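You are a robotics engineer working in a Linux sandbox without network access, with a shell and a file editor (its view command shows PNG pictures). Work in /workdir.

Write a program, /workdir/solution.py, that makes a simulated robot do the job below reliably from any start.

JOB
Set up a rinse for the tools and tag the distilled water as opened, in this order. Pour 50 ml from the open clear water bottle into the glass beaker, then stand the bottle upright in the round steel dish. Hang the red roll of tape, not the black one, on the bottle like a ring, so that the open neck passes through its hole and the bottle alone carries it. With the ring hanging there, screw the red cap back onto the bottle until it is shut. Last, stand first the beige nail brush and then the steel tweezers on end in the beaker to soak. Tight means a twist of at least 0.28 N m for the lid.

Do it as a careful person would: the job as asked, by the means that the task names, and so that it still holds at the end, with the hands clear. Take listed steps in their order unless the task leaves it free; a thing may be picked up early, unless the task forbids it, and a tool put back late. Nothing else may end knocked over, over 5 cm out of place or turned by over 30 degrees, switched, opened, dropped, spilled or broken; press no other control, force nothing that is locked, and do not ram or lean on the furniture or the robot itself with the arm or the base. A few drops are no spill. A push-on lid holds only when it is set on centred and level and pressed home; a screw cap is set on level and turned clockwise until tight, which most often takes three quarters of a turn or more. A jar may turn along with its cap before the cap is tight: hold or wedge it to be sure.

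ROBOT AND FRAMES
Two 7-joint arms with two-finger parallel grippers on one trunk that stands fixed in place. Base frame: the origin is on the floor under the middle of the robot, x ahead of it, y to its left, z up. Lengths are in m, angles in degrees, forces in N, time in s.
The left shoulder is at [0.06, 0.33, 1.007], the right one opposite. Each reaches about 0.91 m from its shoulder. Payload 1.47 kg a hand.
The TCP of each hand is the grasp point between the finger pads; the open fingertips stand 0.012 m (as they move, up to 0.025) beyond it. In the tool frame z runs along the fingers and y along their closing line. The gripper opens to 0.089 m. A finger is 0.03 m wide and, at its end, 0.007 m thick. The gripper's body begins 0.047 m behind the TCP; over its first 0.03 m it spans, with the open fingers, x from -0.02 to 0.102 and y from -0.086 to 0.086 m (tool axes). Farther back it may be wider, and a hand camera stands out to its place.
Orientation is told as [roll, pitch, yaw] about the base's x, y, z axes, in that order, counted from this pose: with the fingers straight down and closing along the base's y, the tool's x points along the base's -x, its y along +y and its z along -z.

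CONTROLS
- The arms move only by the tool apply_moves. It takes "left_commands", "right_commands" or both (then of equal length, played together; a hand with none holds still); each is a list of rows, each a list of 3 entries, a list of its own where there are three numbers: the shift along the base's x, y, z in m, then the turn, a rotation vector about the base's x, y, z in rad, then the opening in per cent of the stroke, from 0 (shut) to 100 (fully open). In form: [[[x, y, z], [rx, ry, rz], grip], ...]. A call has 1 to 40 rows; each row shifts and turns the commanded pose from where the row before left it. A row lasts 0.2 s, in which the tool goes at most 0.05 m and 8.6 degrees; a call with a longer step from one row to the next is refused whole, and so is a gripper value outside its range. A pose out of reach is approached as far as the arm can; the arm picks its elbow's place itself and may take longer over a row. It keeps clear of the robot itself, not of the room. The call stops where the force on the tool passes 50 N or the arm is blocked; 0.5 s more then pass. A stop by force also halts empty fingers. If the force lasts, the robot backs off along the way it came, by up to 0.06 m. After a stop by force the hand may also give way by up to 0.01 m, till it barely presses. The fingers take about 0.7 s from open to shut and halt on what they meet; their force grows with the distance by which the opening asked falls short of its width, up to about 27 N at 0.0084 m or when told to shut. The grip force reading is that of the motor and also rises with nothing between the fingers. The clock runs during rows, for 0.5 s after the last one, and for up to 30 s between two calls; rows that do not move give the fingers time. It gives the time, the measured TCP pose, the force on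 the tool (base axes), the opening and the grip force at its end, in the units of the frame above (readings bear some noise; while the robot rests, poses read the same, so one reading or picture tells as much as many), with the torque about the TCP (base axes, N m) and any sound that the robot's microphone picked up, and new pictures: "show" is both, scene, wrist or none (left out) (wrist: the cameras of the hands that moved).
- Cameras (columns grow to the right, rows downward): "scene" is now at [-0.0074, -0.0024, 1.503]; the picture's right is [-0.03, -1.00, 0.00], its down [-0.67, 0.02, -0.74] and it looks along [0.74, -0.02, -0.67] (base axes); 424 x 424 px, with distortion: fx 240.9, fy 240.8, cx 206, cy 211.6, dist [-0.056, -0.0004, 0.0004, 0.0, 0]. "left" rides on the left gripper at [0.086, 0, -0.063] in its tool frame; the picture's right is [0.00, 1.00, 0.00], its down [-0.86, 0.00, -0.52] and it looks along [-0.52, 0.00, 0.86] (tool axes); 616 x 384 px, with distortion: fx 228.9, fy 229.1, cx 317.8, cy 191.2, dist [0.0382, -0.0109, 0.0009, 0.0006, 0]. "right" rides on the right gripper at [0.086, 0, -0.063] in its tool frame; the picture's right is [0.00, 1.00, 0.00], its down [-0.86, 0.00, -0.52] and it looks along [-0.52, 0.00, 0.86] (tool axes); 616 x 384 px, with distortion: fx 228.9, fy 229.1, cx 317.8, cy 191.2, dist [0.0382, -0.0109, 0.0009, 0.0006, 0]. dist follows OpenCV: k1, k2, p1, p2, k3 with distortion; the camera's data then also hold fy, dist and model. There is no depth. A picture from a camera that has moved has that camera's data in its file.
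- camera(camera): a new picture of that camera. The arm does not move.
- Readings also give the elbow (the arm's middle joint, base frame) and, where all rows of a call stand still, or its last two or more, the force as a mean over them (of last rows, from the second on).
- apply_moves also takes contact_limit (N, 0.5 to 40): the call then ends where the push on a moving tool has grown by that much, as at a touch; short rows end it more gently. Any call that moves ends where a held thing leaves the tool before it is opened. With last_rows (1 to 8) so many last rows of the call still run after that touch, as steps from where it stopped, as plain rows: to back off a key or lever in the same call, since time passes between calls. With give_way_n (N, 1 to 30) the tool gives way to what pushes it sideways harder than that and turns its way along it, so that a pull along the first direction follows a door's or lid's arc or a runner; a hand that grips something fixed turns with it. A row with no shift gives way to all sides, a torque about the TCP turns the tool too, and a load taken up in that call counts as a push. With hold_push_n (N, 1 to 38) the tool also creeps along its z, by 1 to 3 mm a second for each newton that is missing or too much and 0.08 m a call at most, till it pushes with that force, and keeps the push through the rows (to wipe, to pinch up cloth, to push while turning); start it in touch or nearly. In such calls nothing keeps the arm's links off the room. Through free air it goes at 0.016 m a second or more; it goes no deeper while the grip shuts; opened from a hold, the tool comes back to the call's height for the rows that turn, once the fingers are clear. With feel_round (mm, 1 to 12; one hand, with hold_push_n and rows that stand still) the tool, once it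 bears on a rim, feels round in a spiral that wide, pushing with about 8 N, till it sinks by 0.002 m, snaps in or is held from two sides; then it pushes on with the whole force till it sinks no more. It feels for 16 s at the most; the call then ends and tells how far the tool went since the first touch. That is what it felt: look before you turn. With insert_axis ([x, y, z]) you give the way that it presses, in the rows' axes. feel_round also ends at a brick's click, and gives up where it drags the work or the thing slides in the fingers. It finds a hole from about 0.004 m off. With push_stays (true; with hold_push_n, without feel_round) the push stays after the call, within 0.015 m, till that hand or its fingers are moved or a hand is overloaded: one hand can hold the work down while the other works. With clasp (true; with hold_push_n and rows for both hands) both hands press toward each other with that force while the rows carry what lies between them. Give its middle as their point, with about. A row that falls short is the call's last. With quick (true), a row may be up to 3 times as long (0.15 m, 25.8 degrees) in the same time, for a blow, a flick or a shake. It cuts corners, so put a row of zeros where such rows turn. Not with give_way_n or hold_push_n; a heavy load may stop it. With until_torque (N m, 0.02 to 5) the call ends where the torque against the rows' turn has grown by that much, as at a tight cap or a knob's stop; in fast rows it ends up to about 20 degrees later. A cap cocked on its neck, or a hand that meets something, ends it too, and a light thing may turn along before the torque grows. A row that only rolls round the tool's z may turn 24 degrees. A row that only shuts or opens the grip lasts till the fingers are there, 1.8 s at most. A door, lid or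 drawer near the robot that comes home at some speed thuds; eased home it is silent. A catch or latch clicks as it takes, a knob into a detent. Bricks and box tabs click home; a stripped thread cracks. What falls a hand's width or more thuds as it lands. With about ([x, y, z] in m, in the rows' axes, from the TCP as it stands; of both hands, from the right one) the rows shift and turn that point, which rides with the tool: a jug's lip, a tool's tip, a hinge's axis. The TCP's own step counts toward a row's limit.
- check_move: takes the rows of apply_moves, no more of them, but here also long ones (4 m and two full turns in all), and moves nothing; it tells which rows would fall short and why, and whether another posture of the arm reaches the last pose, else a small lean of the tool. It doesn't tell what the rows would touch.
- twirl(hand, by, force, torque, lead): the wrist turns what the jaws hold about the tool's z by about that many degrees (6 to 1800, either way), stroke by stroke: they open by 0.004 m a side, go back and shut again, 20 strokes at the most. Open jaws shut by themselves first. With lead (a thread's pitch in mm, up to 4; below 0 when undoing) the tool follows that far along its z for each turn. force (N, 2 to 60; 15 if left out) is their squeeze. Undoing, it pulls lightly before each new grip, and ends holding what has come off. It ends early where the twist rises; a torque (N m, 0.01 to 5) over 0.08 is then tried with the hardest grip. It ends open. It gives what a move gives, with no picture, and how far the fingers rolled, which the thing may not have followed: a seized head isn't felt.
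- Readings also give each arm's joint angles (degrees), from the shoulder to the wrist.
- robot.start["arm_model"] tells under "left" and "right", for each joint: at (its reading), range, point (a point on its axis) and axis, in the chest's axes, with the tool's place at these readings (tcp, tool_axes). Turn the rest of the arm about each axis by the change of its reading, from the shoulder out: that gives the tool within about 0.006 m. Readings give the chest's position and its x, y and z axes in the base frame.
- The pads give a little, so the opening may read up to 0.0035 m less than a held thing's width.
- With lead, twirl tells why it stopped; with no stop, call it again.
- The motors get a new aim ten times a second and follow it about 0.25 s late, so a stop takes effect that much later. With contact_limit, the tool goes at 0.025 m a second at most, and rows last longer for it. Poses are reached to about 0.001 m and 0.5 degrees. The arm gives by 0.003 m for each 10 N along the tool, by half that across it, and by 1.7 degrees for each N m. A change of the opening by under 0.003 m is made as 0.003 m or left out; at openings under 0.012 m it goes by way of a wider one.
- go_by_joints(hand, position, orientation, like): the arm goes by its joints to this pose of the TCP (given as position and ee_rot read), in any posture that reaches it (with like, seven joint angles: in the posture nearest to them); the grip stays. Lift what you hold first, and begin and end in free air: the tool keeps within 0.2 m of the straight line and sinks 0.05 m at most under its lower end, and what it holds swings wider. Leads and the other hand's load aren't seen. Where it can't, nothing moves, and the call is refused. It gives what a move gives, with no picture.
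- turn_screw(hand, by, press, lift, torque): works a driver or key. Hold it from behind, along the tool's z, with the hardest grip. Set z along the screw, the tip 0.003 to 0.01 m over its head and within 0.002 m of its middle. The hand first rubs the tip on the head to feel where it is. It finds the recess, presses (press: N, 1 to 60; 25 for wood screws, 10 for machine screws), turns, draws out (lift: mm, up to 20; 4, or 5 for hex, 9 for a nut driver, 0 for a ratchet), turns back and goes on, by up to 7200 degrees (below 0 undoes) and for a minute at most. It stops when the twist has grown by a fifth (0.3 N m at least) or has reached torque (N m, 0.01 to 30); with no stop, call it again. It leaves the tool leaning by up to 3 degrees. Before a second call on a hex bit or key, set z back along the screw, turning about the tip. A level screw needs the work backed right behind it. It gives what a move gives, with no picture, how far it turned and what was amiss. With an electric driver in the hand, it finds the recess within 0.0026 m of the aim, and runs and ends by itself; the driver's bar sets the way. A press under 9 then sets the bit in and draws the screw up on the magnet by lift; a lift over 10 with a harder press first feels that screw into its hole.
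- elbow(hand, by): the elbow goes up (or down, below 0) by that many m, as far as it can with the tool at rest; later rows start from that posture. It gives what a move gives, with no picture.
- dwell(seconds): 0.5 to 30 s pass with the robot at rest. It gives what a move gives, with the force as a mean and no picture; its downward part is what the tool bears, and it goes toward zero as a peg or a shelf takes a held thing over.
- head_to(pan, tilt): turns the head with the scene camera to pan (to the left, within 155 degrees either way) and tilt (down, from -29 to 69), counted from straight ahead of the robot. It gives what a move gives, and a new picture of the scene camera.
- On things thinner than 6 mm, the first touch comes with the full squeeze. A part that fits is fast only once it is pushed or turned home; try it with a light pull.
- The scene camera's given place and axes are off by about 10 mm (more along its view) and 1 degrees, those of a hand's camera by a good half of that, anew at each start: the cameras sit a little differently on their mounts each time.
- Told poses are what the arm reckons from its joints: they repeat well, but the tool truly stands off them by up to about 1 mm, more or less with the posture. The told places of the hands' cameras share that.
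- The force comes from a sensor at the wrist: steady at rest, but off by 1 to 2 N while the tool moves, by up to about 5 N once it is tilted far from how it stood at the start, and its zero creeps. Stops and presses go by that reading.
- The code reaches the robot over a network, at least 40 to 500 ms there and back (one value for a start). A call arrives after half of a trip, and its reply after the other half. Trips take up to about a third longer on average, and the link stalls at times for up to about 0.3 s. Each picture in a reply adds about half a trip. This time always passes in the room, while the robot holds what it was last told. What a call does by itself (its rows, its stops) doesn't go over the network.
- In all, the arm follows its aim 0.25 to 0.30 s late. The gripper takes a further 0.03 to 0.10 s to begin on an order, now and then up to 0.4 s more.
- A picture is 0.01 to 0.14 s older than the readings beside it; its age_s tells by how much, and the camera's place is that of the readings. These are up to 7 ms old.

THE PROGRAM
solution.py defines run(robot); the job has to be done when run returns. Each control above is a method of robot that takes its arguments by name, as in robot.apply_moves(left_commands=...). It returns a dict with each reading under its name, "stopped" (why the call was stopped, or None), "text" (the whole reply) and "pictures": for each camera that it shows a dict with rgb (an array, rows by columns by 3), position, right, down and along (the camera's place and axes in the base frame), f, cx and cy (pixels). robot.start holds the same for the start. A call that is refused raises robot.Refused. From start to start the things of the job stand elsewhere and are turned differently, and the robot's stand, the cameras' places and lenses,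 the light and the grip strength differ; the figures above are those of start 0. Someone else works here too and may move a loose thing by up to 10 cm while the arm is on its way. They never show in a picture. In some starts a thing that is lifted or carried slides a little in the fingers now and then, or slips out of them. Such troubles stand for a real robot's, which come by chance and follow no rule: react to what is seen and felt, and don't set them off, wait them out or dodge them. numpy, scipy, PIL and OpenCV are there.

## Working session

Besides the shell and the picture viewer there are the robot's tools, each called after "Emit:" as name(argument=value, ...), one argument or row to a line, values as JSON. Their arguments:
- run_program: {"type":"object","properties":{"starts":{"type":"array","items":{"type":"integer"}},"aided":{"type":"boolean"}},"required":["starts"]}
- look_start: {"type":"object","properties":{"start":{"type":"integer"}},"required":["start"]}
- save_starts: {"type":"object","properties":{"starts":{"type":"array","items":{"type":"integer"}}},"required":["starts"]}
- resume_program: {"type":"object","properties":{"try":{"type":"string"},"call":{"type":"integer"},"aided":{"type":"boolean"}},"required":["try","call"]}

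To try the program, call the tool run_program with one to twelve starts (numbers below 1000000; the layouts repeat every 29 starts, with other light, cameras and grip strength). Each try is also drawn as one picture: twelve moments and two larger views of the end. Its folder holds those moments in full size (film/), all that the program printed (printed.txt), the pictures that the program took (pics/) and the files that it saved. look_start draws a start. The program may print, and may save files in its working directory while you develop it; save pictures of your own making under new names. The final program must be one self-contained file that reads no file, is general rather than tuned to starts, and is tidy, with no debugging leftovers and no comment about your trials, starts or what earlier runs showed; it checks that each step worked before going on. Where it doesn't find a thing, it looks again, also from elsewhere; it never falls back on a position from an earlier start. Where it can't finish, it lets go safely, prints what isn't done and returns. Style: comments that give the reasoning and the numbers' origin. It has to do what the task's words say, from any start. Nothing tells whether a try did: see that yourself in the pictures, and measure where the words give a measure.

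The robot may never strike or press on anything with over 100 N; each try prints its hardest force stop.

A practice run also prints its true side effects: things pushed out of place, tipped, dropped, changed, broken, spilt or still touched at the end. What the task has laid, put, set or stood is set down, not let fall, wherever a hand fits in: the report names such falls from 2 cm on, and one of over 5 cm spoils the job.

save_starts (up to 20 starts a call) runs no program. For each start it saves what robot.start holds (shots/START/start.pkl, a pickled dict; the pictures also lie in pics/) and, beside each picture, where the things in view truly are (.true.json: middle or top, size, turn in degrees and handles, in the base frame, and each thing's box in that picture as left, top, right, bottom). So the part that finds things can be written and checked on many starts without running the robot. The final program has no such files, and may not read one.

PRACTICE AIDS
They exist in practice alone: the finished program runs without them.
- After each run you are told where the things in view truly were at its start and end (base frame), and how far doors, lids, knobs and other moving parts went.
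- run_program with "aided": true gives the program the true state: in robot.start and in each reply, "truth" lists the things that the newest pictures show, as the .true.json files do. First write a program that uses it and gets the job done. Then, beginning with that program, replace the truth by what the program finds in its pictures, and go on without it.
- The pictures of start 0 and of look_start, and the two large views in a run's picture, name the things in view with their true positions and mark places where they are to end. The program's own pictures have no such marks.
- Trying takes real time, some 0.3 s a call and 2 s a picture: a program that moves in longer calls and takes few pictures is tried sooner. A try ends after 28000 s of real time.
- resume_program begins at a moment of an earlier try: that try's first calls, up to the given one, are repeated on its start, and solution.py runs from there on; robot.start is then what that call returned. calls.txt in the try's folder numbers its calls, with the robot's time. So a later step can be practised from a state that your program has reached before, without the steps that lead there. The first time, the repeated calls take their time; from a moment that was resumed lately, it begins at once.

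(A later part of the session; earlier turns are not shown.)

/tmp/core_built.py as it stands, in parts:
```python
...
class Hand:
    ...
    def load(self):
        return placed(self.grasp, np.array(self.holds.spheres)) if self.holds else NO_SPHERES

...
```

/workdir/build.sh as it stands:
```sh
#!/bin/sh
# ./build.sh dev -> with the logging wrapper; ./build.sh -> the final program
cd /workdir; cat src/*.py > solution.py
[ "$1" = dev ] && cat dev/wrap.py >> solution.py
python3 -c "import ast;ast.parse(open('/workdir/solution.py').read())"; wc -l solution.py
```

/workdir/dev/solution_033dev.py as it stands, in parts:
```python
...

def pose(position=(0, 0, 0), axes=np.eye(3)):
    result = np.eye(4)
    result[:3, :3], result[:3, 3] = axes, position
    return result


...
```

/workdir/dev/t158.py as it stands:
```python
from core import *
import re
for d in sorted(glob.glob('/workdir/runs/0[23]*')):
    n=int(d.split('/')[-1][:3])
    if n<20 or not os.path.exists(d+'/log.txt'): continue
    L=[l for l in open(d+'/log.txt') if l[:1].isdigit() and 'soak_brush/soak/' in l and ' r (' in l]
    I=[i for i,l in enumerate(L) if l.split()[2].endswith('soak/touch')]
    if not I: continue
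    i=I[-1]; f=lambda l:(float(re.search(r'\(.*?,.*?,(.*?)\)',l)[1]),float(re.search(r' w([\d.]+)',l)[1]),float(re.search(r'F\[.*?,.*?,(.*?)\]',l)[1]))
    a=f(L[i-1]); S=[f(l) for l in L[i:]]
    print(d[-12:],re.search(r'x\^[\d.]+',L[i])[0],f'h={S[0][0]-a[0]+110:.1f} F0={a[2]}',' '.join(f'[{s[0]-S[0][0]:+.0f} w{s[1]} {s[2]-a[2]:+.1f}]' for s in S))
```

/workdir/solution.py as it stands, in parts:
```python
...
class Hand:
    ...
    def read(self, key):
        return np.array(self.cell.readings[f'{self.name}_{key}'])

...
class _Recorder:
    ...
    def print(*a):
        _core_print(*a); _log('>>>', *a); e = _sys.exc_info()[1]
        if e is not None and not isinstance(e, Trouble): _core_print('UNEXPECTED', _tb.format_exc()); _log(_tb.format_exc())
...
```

View /workdir/v/a.png

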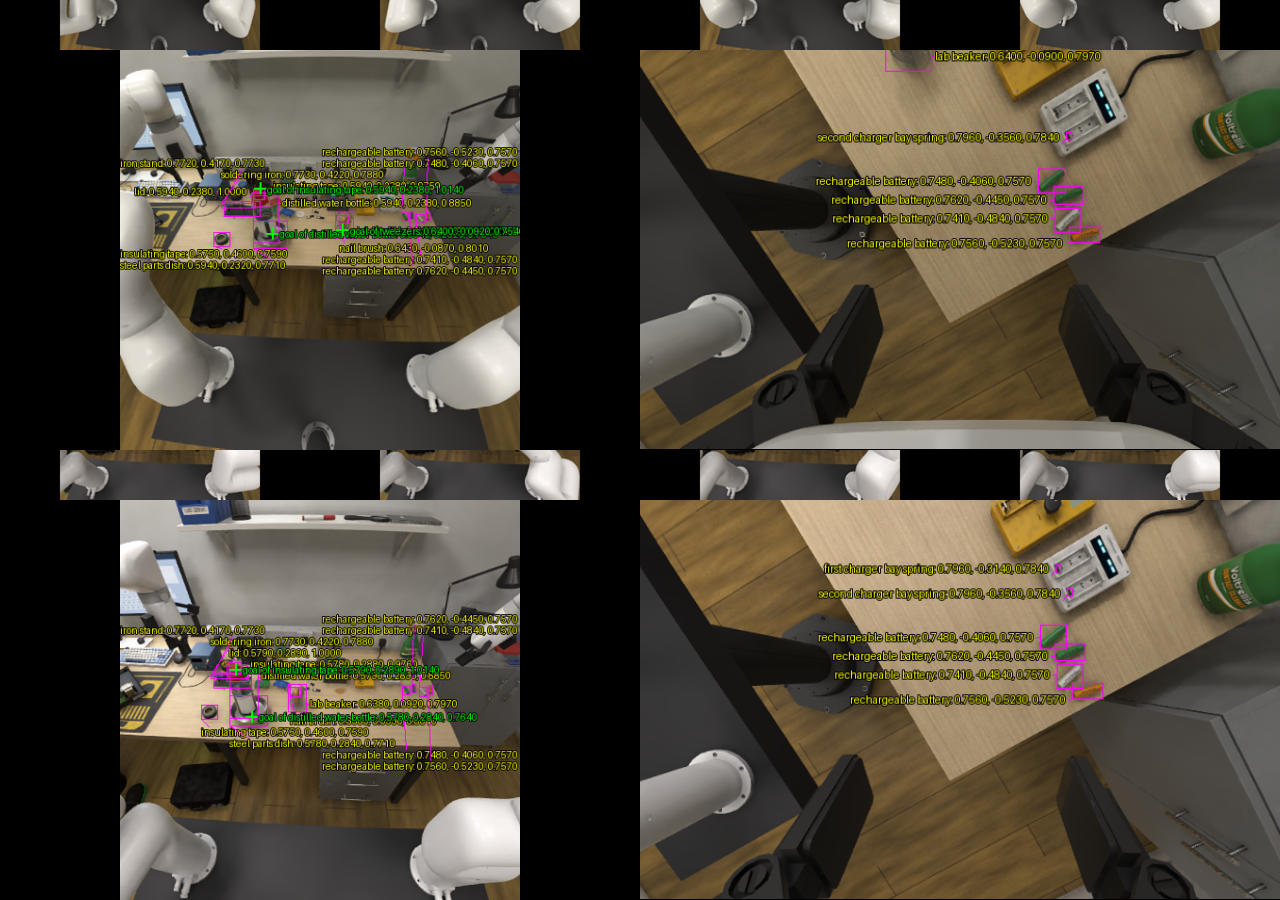

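```bash
cd /workdir; cat > dev/zoomend.py <<'E'
# the beaker in the last picture of the right hand, and in the last scene frame; needs no log
import sys,glob,json,cv2,numpy as np
rows=[]
def proj(j,p):
    d=np.array(p)-j['position']; return j['cx']+j['f']*(d@j['right'])/(d@j['along']), j['cy']+j['f']*(d@j['down'])/(d@j['along'])
out=[]
for a in sys.argv[1:]:
    run,x,y=a.split(','); d='/workdir/runs/'+run
    f=sorted(glob.glob(d+'/pics/*_right.png'))[-1]; j=json.load(open(f[:-3]+'json')); im=cv2.imread(f)
    u,v=proj(j,[float(x),float(y),.83]); A=cv2.resize(cv2.getRectSubPix(im,(140,140),(u,v)),(420,420),interpolation=cv2.INTER_CUBIC)
    im=cv2.imread(sorted(glob.glob(d+'/film/*'))[-1]); k=im.shape[0]/424
    j=json.load(open('/workdir/start0/pics/000_scene.json')); u,v=proj(j,[float(x),float(y),.82])
    B=cv2.resize(cv2.getRectSubPix(im,(int(84*k),int(84*k)),(u*k,v*k)),(420,420),interpolation=cv2.INTER_CUBIC)
    cv2.putText(A,run,(4,16),0,.6,(0,0,255)); out.append(np.vstack([A,B]))
cv2.imwrite('/workdir/v/a.png',np.hstack(out))
E
python3 dev/zoomend.py 036_start379,0.64,-0.09 036_start381,0.638,0.092; cd dev; sed -i "s#soak/touch'#soak/touch') or l.split()[2].endswith('beaker/touch'#" t158.py; export OMP_NUM_THREADS=1; python3 t158.py | grep "^036" | cut -c1-170; head -12 t134.py | cut -c1-200
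```

```text
036_start367 x^17.8 h=1.0 F0=0.1 [+0 w36.0 -0.1] [-1 w41.5 +0.4] [-1 w41.5 +0.4] [+78 w41.5 +0.3]
036_start375 x^149.5 h=-1.8 F0=0.5 [+0 w35.9 -0.2] [+0 w41.3 +0.3] [+0 w41.3 +0.2] [+91 w41.3 +0.4]
036_start376 x^150.2 h=-2.8 F0=-1.1 [+0 w36.0 +0.2] [+0 w40.7 +0.3] [+0 w40.7 +0.4] [+90 w41.0 +0.3]
036_start377 x^140.1 h=-2.3 F0=-1.3 [+0 w36.0 +0.0] [+0 w41.2 +0.4] [+0 w41.2 +0.3] [+98 w41.2 +0.7]
036_start378 x^150.2 h=0.3 F0=-2.7 [+0 w36.0 +0.3] [+0 w41.2 +0.9] [+0 w41.2 +0.9] [+91 w41.2 +1.1]
036_start379 x^17.8 h=0.9 F0=-0.2 [+0 w35.7 +0.4] [+0 w40.8 +0.8] [+0 w40.8 +0.7] [+79 w40.8 +0.7]
036_start380 x^2.0 h=5.5 F0=0.3 [+0 w35.6 +1.0] [+2 w35.6 +0.1] [+2 w40.3 +0.6] [+2 w40.3 +0.6] [+60 w40.3 +0.4]
036_start381 x^1.8 h=3.7 F0=-2.9 [+0 w35.6 +0.8] [+2 w35.6 -0.1] [+2 w41.6 +0.5] [+2 w41.6 +0.5] [+60 w41.6 +1.0]
036_start382 x^2.1 h=5.5 F0=-0.4 [+0 w35.6 +0.9] [+2 w35.6 +0.2] [+2 w41.6 +0.8] [+2 w41.6 +0.7] [+60 w41.6 +0.8]
036_start383 x^140.0 h=0.4 F0=-0.9 [+0 w36.0 +0.6] [+0 w41.2 +1.1] [+0 w41.2 +1.2] [+99 w41.2 +0.8]
036_start384 x^139.9 h=-2.7 F0=-1.2 [+0 w36.0 +0.3] [+0 w41.2 +0.6] [+0 w41.2 +0.7] [+100 w41.2 +0.6]
036_start385 x^139.5 h=0.3 F0=-0.8 [+0 w35.8 -0.3] [+0 w41.3 +0.2] [+0 w41.3 +0.5] [+99 w41.3 -0.1]
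import glob,re,numpy as np
rows=[]
for f in sorted(glob.glob('/workdir/runs/02[59]_*/log.txt')+glob.glob('/workdir/runs/030_*/log.txt')):
    out=[]; g=None; tilts=[]; t0=None; w=None
    for l in open(f):
        m=re.search(r'^\d+ ([\d.]+) .*let_run.* x\^([\d.]+) w([\d.]+)',l)
        if m: tilts.append((float(m[1]),float(m[2]))); w=float(m[3])
        m=re.search(r'~~ run ([\d.-]+) \+ ([\d.]+) -> ([\d.]+)',l)
        if m: out.append(f'| {tilts[0][1]}'+(f'/{tilts[1][1]}' if len(tilts)>2 else '')+f' {tilts[-1][0]-tilts[0][0]:.1f}s p{float(m[3])-float(m[1]):.0f}'); tilts=[]
        m=re.search(r'~~ gauge (\S+)',l)
        if m and out:
            r=None if m[1]=='None' else float(m[1])
```

View /workdir/v/a.png

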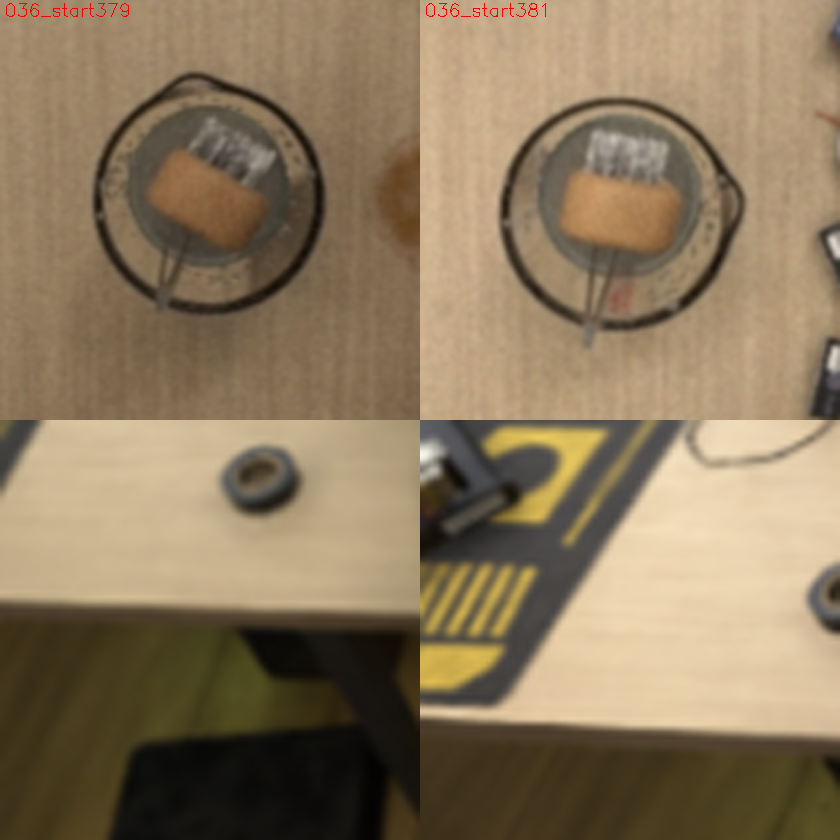

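```bash
cd /workdir; ./build.sh; cp solution.py dev/final_a.py; grep -n -i "trial\|start\b\|starts\|earlier run\|debug\|TODO\|open(\|truth\|pickle\|print(" solution.py | cut -c1-150; awk 'length>108' solution.py | wc -l; python3 -m pyflakes solution.py 2>&1 | head; python3 - <<'E'
import ast,re,collections
s=open('/workdir/solution.py').read(); t=ast.parse(s)
names=[n.name for n in ast.walk(t) if isinstance(n,(ast.FunctionDef,ast.ClassDef))]
for n in t.body:
    if isinstance(n,ast.Assign):
        names+=[x.id for g in n.targets for x in ast.walk(g) if isinstance(x,ast.Name)]
    if isinstance(n,(ast.Import,ast.ImportFrom)): names+=[(a.asname or a.name) for a in n.names]
print('unused:',[n for n in names if len(re.findall(r'\b'+n+r'\b',s))<2])
E
sed -n 1,60p solution.py
```

```text
2480 solution.py
959:    def __init__(self, start, name):
960:        model = start['arm_model'][name]
961:        chest = pose(start['chest position'], np.array(start['chest axes']).T)
1135:    def path(self, start, legs):
1137:        poses, gap = [start[None]], 1.0
1212:        starts = []
1220:                starts.append((cost + peril + 0.01 * len(poses), option, poses))
1221:        if not starts:
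1223:        index = np.repeat(np.arange(len(starts)), seeds)
1225:        postures, reached = self.arm.solve(np.stack([starts[i][2][0] for i in index]), guesses, 25)
1230:        costs, ends = self.follow([starts[i][2] for i in index], postures)
1233:        return [Way(starts[i][0] + cost, starts[i][1], posture=posture)
1237:    def joint_route(self, start, goal, leg):
1243:        middles = np.clip((start + goal) / 2 + spread, self.arm.low + 0.1, self.arm.high - 0.1)
1259:        if clear(start[None], goal[None])[0]:
1261:        good = clear(np.tile(start, (150, 1)), middles) & clear(middles, np.tile(goal, (150, 1)))
1530:        self.robot, self.readings = robot, dict(robot.start)
1608:        (cost,), (start,) = planner.follow([poses], hand.posture[None], planner.link_gap(hand.posture))
1610:        route = planner.joint_route(start if rises else hand.posture, posture, leg)
2137:        print(f'poured {self.stream.amount:.0f} ml')
2463:            print(f'{name}: {trouble}')
2480:    print('not done: ' + '; '.join(name for name, _ in steps) if steps else 'done')
0
python3.13: No module named pyflakes
unused: []
"""Pour 50 ml, stand the bottle in the dish, ring it with tape, cap it, and soak two tools.

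The right hand pours, holds the bottle and moves the tools; the left hand brings the tape and
the cap. Everything is found with the two hand cameras, which are first calibrated against the
bench and the fingers. Lengths are in m, forces in N, and a pose is a 4 x 4 matrix.
"""
import copy
import warnings
from contextlib import suppress
from dataclasses import dataclass, replace
from functools import cached_property
from itertools import product

import cv2
import numpy as np
from scipy.sparse import coo_matrix
from scipy.sparse.csgraph import connected_components
from scipy.spatial.transform import Rotation

# Sizes of the bench and of the things on it, as measured. Heights count from a thing's foot.
BENCH = 0.75
BOTTLE_R, BOTTLE_H, SHOULDER_H, NECK_H = 0.038, 0.243, 0.16, 0.218
MOUTH_R = 0.014
COLLAR_R, COLLAR_LOW, COLLAR_TOP = 0.0162, 0.218, 0.222    # the red band under the thread
LABEL_R, LABEL_TOP = 0.0377, 0.14                           # its top stripe is teal
BEAKER_R, BEAKER_H, BEAKER_FLOOR = 0.0355, 0.095, 0.004
DISH_R, DISH_H, DISH_FLOOR, DISH_FLOOR_R = 0.0755, 0.042, 0.014, 0.058
TAPE_R, TAPE_CORE_R, TAPE_H = 0.031, 0.0203, 0.019
CAP_R, CAP_H = 0.0175, 0.022
BRUSH = np.array([0.095, 0.036, 0.034])
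TWEEZERS = np.array([0.120, 0.011, 0.009])

X, Y, UP = np.eye(3)
HANDS = ('left', 'right')
STROKE = 0.089
CAMERA_AT = np.array([0.086, 0, -0.063])                    # in tool axes
FINGERS_DOWN = np.diag([-1.0, 1.0, -1.0])                   # where roll, pitch and yaw are zero


class Trouble(Exception):
    """A step did not work; the message says how."""


class NoWay(Trouble):
    """No move was found that keeps clear of everything, so nothing has been touched."""


class Loose(Trouble):
    """The load is still in the fingers, but so badly that it has to be taken anew."""


class Slipped(Trouble):
    """The load has left the fingers."""


class Refusal(Trouble):
    """The robot refused a call, so nothing has moved."""


# ------------------------------------------------------------------------------------ geometry
```

```bash
cd /workdir; sed -n '1,299p;315,420p' src/f_job.py
```

```text
# ------------------------------------------------------------------------------------- pouring

AMOUNT = 50.0                # ml
ENOUGH = AMOUNT - 2          # as the shortest run lets out about 4 ml
ML = 0.00981                 # what a millilitre of water weighs
EMPTY_BOTTLE = 0.5           # N; with it, the model below has 2.25 N begin to run at 92 degrees
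RISE = 0.000298              # of the water for each ml: the beaker's 25 ml marks are 7.45 mm apart
SIP, DRAUGHT = 2.5, 28.0     # the least and the most to aim for in one run; it may give half as much again
FIRST_SEEN = 3.0             # ml; a thinner film shows only as a few glints
WATER = replace(BEAKER, outlines=[Outline(circle(0.0327, 0, 60), 'redness', -0.008)])


def first_drop(weight):
    """The tilt at which a bottle of this weight begins to run: where its water reaches the lip."""
    heights, step = np.linspace(0.003, BOTTLE_H, 120, retstep=True)
    radii = np.interp(heights, [SHOULDER_H, NECK_H], [BOTTLE_R - 0.001, MOUTH_R - 0.003])
    tilts = np.arange(110, 30, -0.5)
    level = radii[-1] - (BOTTLE_H - heights) / np.tan(np.radians(tilts))[:, None]
    level = np.clip(level / radii, -1, 1)
    kept = (radii ** 2 * (np.arccos(level) - level * np.sqrt(1 - level ** 2))).sum(1) * step * 1e6
    return np.interp((weight - EMPTY_BOTTLE) / ML, kept, tilts)


def gauge(view, beaker):
    """The ml in the beaker, read from the height of the water's greenish surface; or None.

    The error in the beaker's place shifts all readings from one viewpoint alike, by some 3 ml.
    The surface has a redness 0.03 to 0.04 below that of its surroundings, the dry floor 0.018 at most.
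    """
    facing = pose(beaker[:3, 3], turn(UP, bearing(beaker[:3, 3] - view.camera[:3, 3])))
    spread = np.array([0, 0.004, 0.01, 0, 0, 0])
    surface, support = max((fit(WATER, [view], shifted(facing, height * UP), spread)
                            for height in (0.006, 0.013, 0.02)), key=lambda fitted: fitted[1])
    inside, outside = (np.median(sample(view.redness, view.project(apply(surface, circle(radius)))))
                       for radius in (0.026, 0.042))
    if support < 0.65 or outside - inside < 0.023:
        return None
    return (surface[2, 3] - beaker[2, 3] - BEAKER_FLOOR) / RISE


def likelihood(error, spread):
    """Near to a normal density, but with tails that a stray reading cannot empty."""
    return (1 + (error / spread) ** 2 / 6) ** -3.5


class Stream:
    """How much has run out: many guesses at how the bottle runs, weighed against what is measured.

    As gauged on this bottle, each degree beyond the first drop lets out 30 ml in the end, and
    what is still to come falls off with a time constant of 5.6 s.
    """
    PER_DEGREE, FADE = 30, 5.6

    def __init__(self, onset):
        self.chance = np.random.default_rng(0)
        off, (a, b) = self.chance.uniform(-3, 3, 40000), self.chance.normal(size=(2, 40000))
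        self.onset, self.weights = onset + off, likelihood(off, 0.25)
        self.per_degree, self.fade = self.PER_DEGREE * np.exp(0.1 * a), self.FADE * np.exp(0.15 * b)
        self.out = np.zeros(len(off))
        self.gauge_error = None  # of the readings from the present viewpoint

    def mean(self, values):
        return np.average(values, weights=self.weights)

    @property
    def amount(self):
        return self.mean(self.out)

    def begin(self):
        """Each new grasp has its own slant in the pads, and each new viewpoint its own error."""
        self.onset += self.chance.normal(0, 0.25, len(self.onset))
        self.gauge_error = None

    def to_come(self, tilt):
        return np.maximum(self.per_degree * (tilt - self.onset) - self.out, 0)

    def tilt_for(self, more):
        """The tilt that would let out so much more in the end."""
        return self.mean(self.onset + (self.out + more) / self.per_degree)

    def seconds_for(self, more, tilt):
        """A tilt that falls short is not made up for by time, as the wrist may yet creep on."""
        return -self.FADE * np.log(1 - more / max(self.mean(self.to_come(tilt)), 1.1 * more + 5))

    def ran(self, tilt, seconds):
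        self.out += self.to_come(tilt) * (1 - np.exp(-seconds / self.fade))
        self.onset += 0.06 * self.chance.standard_t(3, len(self.onset))  # the bottle shifts in the pads

    def weighed(self, loss):
        self.weights *= likelihood(loss - self.out, 5)

    def gauged(self, reading):
        """The first reading comes soon after the last dry one, which brackets the gauge's error."""
        too_little = 1 - ramp(self.out, FIRST_SEEN - 2, FIRST_SEEN + 2)
        if reading is None:
            self.weights *= too_little + 0.2                             # or the picture was poor
            return
        if self.gauge_error is None:
            self.weights *= (1.01 - too_little) * likelihood(reading - self.out, 3.5)
            self.gauge_error = np.clip(reading - self.amount, -10, 10)
        else:
            self.weights *= likelihood(reading - self.gauge_error - self.out, 1.5)
        self.out[:] = reading - self.gauge_error


# ------------------------------------------------------------------------------------- the job

HOLD_H = 0.11                    # where the bottle is held for its cap, clear of the other hand
RING_H = 0.202                   # the tape's underside, once it rests on the bottle's shoulder
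CAP_SET_H = 0.227                # the cap's rim, once it is set on the thread


class Job(Cell):
    """The steps. Each can be begun again after a Trouble, and then does what is still missing."""

    def __init__(self, robot):
        super().__init__(robot)
        self.stream = None       # what is known of the water that has run out
        self.tare = 0.0          # what the right hand weighs when it is empty
        self.standing = None     # how the last tool was stood, in the beaker's axes
        self.gap = None          # from the beaker's axis to the room beside the brush

    def dish_poses(self, azimuth):
        """With the bottle over the dish, where its foot clears the beaker too, and down in it."""
        hand, dish = self.right, self.where(DISH)
        down = pose(dish[:3, 3] + DISH_FLOOR * UP, hand.upright(2, azimuth))
        return hand.carrying(at_height(down, BENCH + BEAKER_H + 0.02)), hand.carrying(down)

    def within_reach(self, dish):
        """The nearest place in which the right hand can stand the bottle and the left one cap it.

        The distances from the shoulders are 2.5 cm less than the arms' models allow for that.
        """
        for hand, reach in ((self.right, 0.875), (self.left, 0.62)):
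            out = (dish[:3, 3] - hand.arm.points[0]) * [1, 1, 0]
            dish = shifted(dish, -unit(out) * max(np.linalg.norm(out) - reach, 0))
        return dish

    def draw_dish_near(self):
        """If the dish is out of reach, the left hand hooks its shut fingers in and draws it back."""
        hand, dish = self.left, self.where(DISH)
        pull = difference(dish, self.within_reach(dish))[0]
        if np.linalg.norm(pull) < 0.018:
            return
        with suppress(NoWay):
            self.park(self.right)
        options = []
        for yaw, pitch in product(range(0, 360, 30), (0, 20, -20)):
            tips = pose(dish[:3, 3] + (DISH_FLOOR + 0.012) * UP, from_angles([0, pitch, yaw]))
            tool = shifted(backed(tips, tip_reach(0)), 0.025 * unit(pull))
            end = shifted(tool, pull + 0.027 * unit(pull))       # they meet the wall 0.052 from its middle
            options.append(Option([Leg(backed(tool, 0.09), 0)] + [
                Leg(p, 0, near=(DISH,)) for p in (tool, end, shifted(end, 0.08 * UP - 0.02 * unit(pull)))],
                abs(pitch) / 50))
        over, down, end, out = (leg.tool for leg in self.go(hand, options, 'to the dish').legs)
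        self.confirm(DISH, hand.look())
        hand.way_out = [over]
        if hand.touch(down, step=0.005) > 0.004:
            raise Trouble('the fingers met something on their way into the dish')
        hand.way_out = [out]
        hand.move(end, step=0.008)
        self.places[DISH] = shifted(dish, pull)

    def take_bottle(self):
        hand = self.right
        if hand.holds is BOTTLE:
            return
        bottle, dish = self.where(BOTTLE), self.within_reach(self.where(DISH))

        def then(tool):
            # The posture cannot be changed later, so it has to allow the pour and the dish too.
            lifted = shifted(tool, 0.13 * UP)
            over = pose([*dish[:2, 3], lifted[2, 3]],
                        axes_from(heading(bearing(dish[:3, 3] - hand.arm.points[0]) + 5), UP))
            return [Leg(p, 0.07, near=(BOTTLE,))
                    for p in (lifted, lifted @ pose(axes=turn(UP, 105)), lifted, over)]

        self.reach_for(hand, BOTTLE, side_grasps(GRASP_H, bearing(bottle[:3, 3] - hand.arm.points[0])),
                       then)
        self.tare = hand.weight()
        self.lift(hand, BOTTLE)

    def spout(self, azimuth, tilt, back=0.0):
        """The tool's pose that holds the bottle at this tilt, with its lip over the beaker.

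        The heights keep the bottle's side 2 cm from the rim. Drawn back, the hand is higher than the
        beaker; the camera sees all of the rim from 8 cm back, and the water too from 16 cm.
        """
        hand, along, right = self.right, heading(azimuth), heading(azimuth - 90)
        roll = turn(along, tilt)
        height = np.interp(tilt, [0, 45, 70, 80, 90], [0.27, 0.19, 0.06, 0.035, 0.022])
        lip = self.where(BEAKER)[:3, 3] + (BEAKER_H + height) * UP - 0.005 * right
        if back:
            lip += 0.03 * right - back * along + np.interp(tilt, [45, 70], [0, 0.065]) * UP
        return hand.carrying(pose(lip - roll @ (BOTTLE_H * UP + MOUTH_R * right),
                                  roll @ hand.upright(2, azimuth)))

    def pour(self):
        hand = self.right
        self.take_bottle()
        onset = first_drop(hand.weight() - self.tare)
        self.stream = self.stream or Stream(onset)
        self.where(BEAKER)
        self.park(self.left)
        rest = onset - 3 - 0.15 * abs(onset - 92)       # the model is surest near 92 degrees
        steep = min(70, rest - 10)

        def lead_in(azimuth):
            return [self.spout(azimuth, tilt, 0.08) for tilt in (0, steep * 0.65, steep)]

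        options = []
        for azimuth in range(-30, 81, 10):
            legs = [hand.leg(tool) for tool in lead_in(azimuth) + [self.spout(azimuth, steep, 0.16)]]
            legs += [hand.leg(self.spout(azimuth, tilt), (BEAKER,)) for tilt in (steep, onset + 6)]
            options.append(Option(legs, abs(azimuth - 15) / 100, azimuth))
        azimuth = self.go(hand, options, 'to the beaker').note
        hand.way_out = lead_in(azimuth)[::-1]
        hand.move(*lead_in(azimuth)[1:], step=0.03, degrees=6)
        self.confirm(BEAKER, hand.look(), trust=0.4)
        self.fill(azimuth, (steep, (steep + rest) / 2, rest))
        print(f'poured {self.stream.amount:.0f} ml')
        hand.back_out()

    def fill(self, azimuth, tilts):
        """Let out a little at a time, and draw back in between to see how high the water stands."""
        hand, stream, way_out = self.right, self.stream, self.right.way_out
        beaker, viewpoint = self.places[BEAKER], self.spout(azimuth, tilts[0], 0.16)
        stream.begin()
        full = None
        for runs in range(15):
            hand.move(viewpoint, step=0.025)
            hand.way_out = way_out
            view = hand.look()
            self.glance(view)
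            stream.gauged(gauge(view, beaker))
            if stream.amount > ENOUGH:
                return
            hand.way_out = [self.spout(azimuth, tilts[0])] + way_out
            hand.move(*(self.spout(azimuth, tilt) for tilt in tilts), step=0.02, degrees=3)
            weight = hand.weight()
            full = full or weight + stream.amount * ML
            stream.weighed((full - weight) / ML)
            self.glimpse(BEAKER, hand.look())
            hand.move(self.spout(azimuth, tilts[-1]))
            # Sips until the water shows; then four fifths of what is missing, as a run may give more.
            unsure = runs == 0 or (stream.gauge_error is None and stream.amount < 10)
            if stream.amount < ENOUGH:
                self.let_run(azimuth, tilts[-1],
                             min(SIP if unsure else DRAUGHT, 0.8 * (AMOUNT - stream.amount)))
            hand.move(*(self.spout(azimuth, tilt) for tilt in tilts[-2::-1]), step=0.02, degrees=4)
        raise Trouble('no more water comes out of the bottle')

    def let_run(self, azimuth, rest, more):
        """Tilt as if for 8 ml more than is wanted, and back to `rest` in time.

        The wrist misses a tilt by up to 0.3 degrees, so the time follows from the tilt as it reads.
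        Going back at once leaves the water 1.3 s, and each row that stands still 0.2 s more.
        """
        hand, stream = self.right, self.stream
        hand.move(self.spout(azimuth, stream.tilt_for(more + 8)), degrees=3)
        tilt, began = lean(hand.thing), self.readings['t']
        still = max(round((stream.seconds_for(more, tilt) - 1.3) / 0.2), 0)
        hand.move(*[hand.tool] * still, self.spout(azimuth, rest), degrees=3)
        stream.ran(tilt, self.readings['t'] - began)

    def stand_bottle(self):
        if BOTTLE not in self.delivered:
            self.set_in_dish()

        def seen(view):
            views = [self.clear_view(v) for v in (view, self.left.look())]
            place = track(BOTTLE, views, self.places[BOTTLE])
            if place is not None:
                self.places[BOTTLE] = place
            return place is not None

        self.verify(BOTTLE, self.right, shifted(self.where(BOTTLE), SHOULDER_H * UP), seen,
                    'the bottle is not standing in the dish')
        if apart(self.places[BOTTLE], self.places[DISH]) > DISH_FLOOR_R - BOTTLE_R:
            self.delivered.discard(BOTTLE)
            raise Trouble('the bottle is not standing on the flat of the dish')

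    def set_in_dish(self):
        """The bottle hides the dish from its own hand, so the other hand's camera guides it."""
        hand = self.right
        self.take_bottle()
        self.draw_dish_near()
        self.park(self.left)
        options = []
        for azimuth in range(0, 91, 10):
            over, down = self.dish_poses(azimuth)
            legs = [hand.leg(over), hand.leg(down, (DISH,)), Leg(backed(down, 0.13), STROKE, near=(DISH,))]
            options.append(Option(legs, abs(azimuth - 42) / 100, azimuth))
        azimuth = self.go(hand, options, 'to the dish').note
        self.confirm(DISH, self.watch(self.left, self.places[DISH][:3, 3] + DISH_H * UP))
        hand.look()
        over, down = self.dish_poses(azimuth)
        hand.way_out = [over]
    def on_neck(self, azimuth, height, back=0.0):
        """The left tool's pose with its load on the bottle's axis; `back` is away from the camera."""
        hand, bottle = self.left, self.places[BOTTLE]
        return hand.carrying(pose(bottle[:3, 3] + height * UP - back * heading(azimuth),
                                  hand.upright(0, azimuth)))

    def bring_to_neck(self, lowest, roll=0):
        """Bring the left hand's load over the neck, with the camera looking straight down on it."""
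        hand, options = self.left, []
        for azimuth in range(0, 360, 15):
            over = self.on_neck(azimuth, BOTTLE_H + 0.025)
            legs = [hand.leg(self.on_neck(azimuth, BOTTLE_H + 0.04, 0.05))]
            legs += [hand.leg(over @ pose(axes=turn(UP, a)), (BOTTLE,)) for a in (-roll, roll, 0)]
            options.append(Option(legs + [hand.leg(self.on_neck(azimuth, lowest), (BOTTLE,))], 0, azimuth))
        return self.go(hand, options, 'to the neck').note

    def lower_on_neck(self, azimuth, seat):
        """Lower the load over the neck until it rests. Returns how far above its seat that is."""
        hand = self.left
        hand.move(self.on_neck(azimuth, BOTTLE_H + 0.009), step=0.02)
        hand.way_out = [shifted(hand.tool, 0.03 * UP)]
        hand.look()
        hand.move(self.on_neck(azimuth, BOTTLE_H + 0.004))
        return hand.touch(self.on_neck(azimuth, seat - 0.008)) - 0.008

    def hang_tape(self):
        hand = self.left
        if TAPE not in self.delivered:
            self.where(BOTTLE)
            self.set_upright(hand, TAPE)
            self.take(hand, TAPE, top_grasps(TAPE, 0.005))
            azimuth = self.bring_to_neck(RING_H)
            self.confirm(BOTTLE, hand.look())
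            with suppress(Slipped):               # it may well drop over the neck; a look will tell
                if abs(self.lower_on_neck(azimuth, RING_H)) > 0.007:
                    raise Trouble('the tape did not come down on the shoulder of the bottle')
            self.deliver(hand, TAPE, STROKE, self.on_neck(azimuth, BOTTLE_H + 0.025),
                         self.on_neck(azimuth, BOTTLE_H + 0.04, 0.05))
        self.verify(TAPE, hand, shifted(self.places[BOTTLE], RING_H * UP), self.see_ring,
                    'the tape is not hanging on the bottle')

    def see_ring(self, view):
        """Whether the tape hangs on the bottle. It marks the neck too, to within its 3 mm of play."""
        before = self.places[BOTTLE]
        ring = track(TAPE, [self.clear_view(view)], shifted(before, RING_H * UP))
        if ring is not None:
            self.places[BOTTLE] = shifted(ring, -RING_H * UP)
            if apart(ring, before) > MOVED:
                raise Trouble('the bottle had been moved')
        return ring is not None

    def screw_cap(self):
        hand, helper = self.left, self.right
        if CAP in self.delivered:
            return
        self.set_upright(hand, CAP)
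        self.take(hand, CAP, top_grasps(CAP, 0.009))
        azimuth = self.bring_to_neck(CAP_SET_H, roll=60)
        if not self.see_ring(hand.look()):
            raise Trouble('the ring is no longer to be seen on the bottle')
        self.hold_bottle()
        self.see_ring(hand.look())                # the fingers draw the bottle to their middle
        self.set_cap(azimuth)
        self.tighten()
        self.deliver(hand, CAP, GRIPS[CAP].opening, *hand.way_out)
        helper.release(STROKE)
        helper.back_out()

    def set_cap(self, azimuth):
        hand = self.left
        try:
            if self.lower_on_neck(azimuth, CAP_SET_H) > 0.008:
                hand.play(rows_through([hand.tool] * 3, 0), hold_push_n=5, feel_round=4)
        except Slipped:                           # it may well drop on the neck; the fingers' width tells
            hand.move(opening=GRIPS[CAP].opening)
            hand.touch(self.on_neck(azimuth, CAP_SET_H))
            hand.seize(CAP)
            hand.holds = CAP
        if abs(hand.thing[2, 3] - self.places[BOTTLE][2, 3] - CAP_SET_H) > 0.007:
            raise Trouble('the cap did not come down on the thread')

    def tighten(self):
        """Turn the cap until it resists with 0.4 N m, safely above the 0.28 that count as tight.

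        That takes about three quarters of a turn. A cap that is cocked on its thread resists much
        sooner, and is taken off again.
        """
        hand, turned = self.left, dict(hand='left', force=25)
        reply = hand.command('twirl', by=900, torque=0.4, lead=3, **turned)
        if 'torque' not in (reply['stopped'] or '') or abs(reply['fingers rolled']) < 180:
            hand.command('twirl', by=-540, torque=0.6, lead=-3, **turned)
            raise Trouble('the cap did not screw down tight')

    def hold_bottle(self):
        hand = self.right
        options = [Option([Leg(backed(tool, 0.13, 0.03), STROKE),
                           Leg(tool, STROKE, near=(BOTTLE,))], cost, grasp)
                   for cost, grasp in side_grasps(HOLD_H, 42) for tool in [self.places[BOTTLE] @ grasp]]
        grasp = self.go(hand, options, 'to the bottle').note
        hand.way_out = [backed(self.places[BOTTLE] @ grasp, 0.11), hand.tool]
        self.see_ring(self.left.look())
        hand.move(backed(self.places[BOTTLE] @ grasp, 0.07), step=0.03)
        if hand.touch(self.places[BOTTLE] @ grasp, force=3, step=0.005) > 0.004:
            raise Trouble('the fingers met something on their way to the bottle')
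        hand.seize(BOTTLE)
```

```bash
cd /workdir; export OMP_NUM_THREADS=1 OPENBLAS_NUM_THREADS=1; tail -22 solution.py; cd dev; head -c 900 smoke.py; echo; (timeout 400 python3 smoke.py 036_start380 2>&1 | tail -4); cmp ../solution.py final_a.py && echo same
```

```text
            step()
            return True
        except Exception as trouble:              # whatever it is, the hands have to be cleared
            loose = isinstance(trouble, Loose)
            print(f'{name}: {trouble}')
    return False


def run(robot):
    job = Job(robot)
    steps = [('look the bench over', job.survey),
             ('pour 50 ml into the beaker', job.pour),
             ('stand the bottle in the dish', job.stand_bottle),
             ('hang the red tape on the bottle', job.hang_tape),
             ('screw the cap on', job.screw_cap),
             ('stand the nail brush in the beaker', job.soak_brush),
             ('stand the tweezers in the beaker', job.soak_tweezers)]
    while steps and persist(job, *steps[0]):
        steps.pop(0)
    persist(job, 'let go', lambda: job.recover(regrasp=True))
    persist(job, 'take the hands away', job.clear_hands)
    print('not done: ' + '; '.join(name for name, _ in steps) if steps else 'done')
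# replays a run's replies to solution.py for as long as it asks for the same controls
from rp import *
import importlib.util,tempfile
R=Run(sys.argv[1]); os.makedirs("/tmp/smoke"+os.environ.get("N",""),exist_ok=True); os.chdir("/tmp/smoke"+os.environ.get("N","")); spec=importlib.util.spec_from_file_location('sol','/workdir/solution.py'); sol=importlib.util.module_from_spec(spec); sys.modules['sol']=sol; spec.loader.exec_module(sol)
W=whos(R)
class End(BaseException): pass
class Rob:
    class Refused(Exception): pass
    def __init__(s): s.i=0; s.start=s.rep(0)
    def rep(s,i):
        r=dict(R.calls[i][2])
        if r.get('pictures'): r['pictures']={h:R.pic(i,h) for h in r['pictures'] if h in HANDS}
        return r
    def __getattr__(s,n):
        def f(**a):
            s.i+=1
            if s.i>=len(R.calls) or R.calls[s.i][0]!=n: raise End(f'diverged at {s.i}/{len(R.calls)}: {n}'
poured 50 ml
done
same
```

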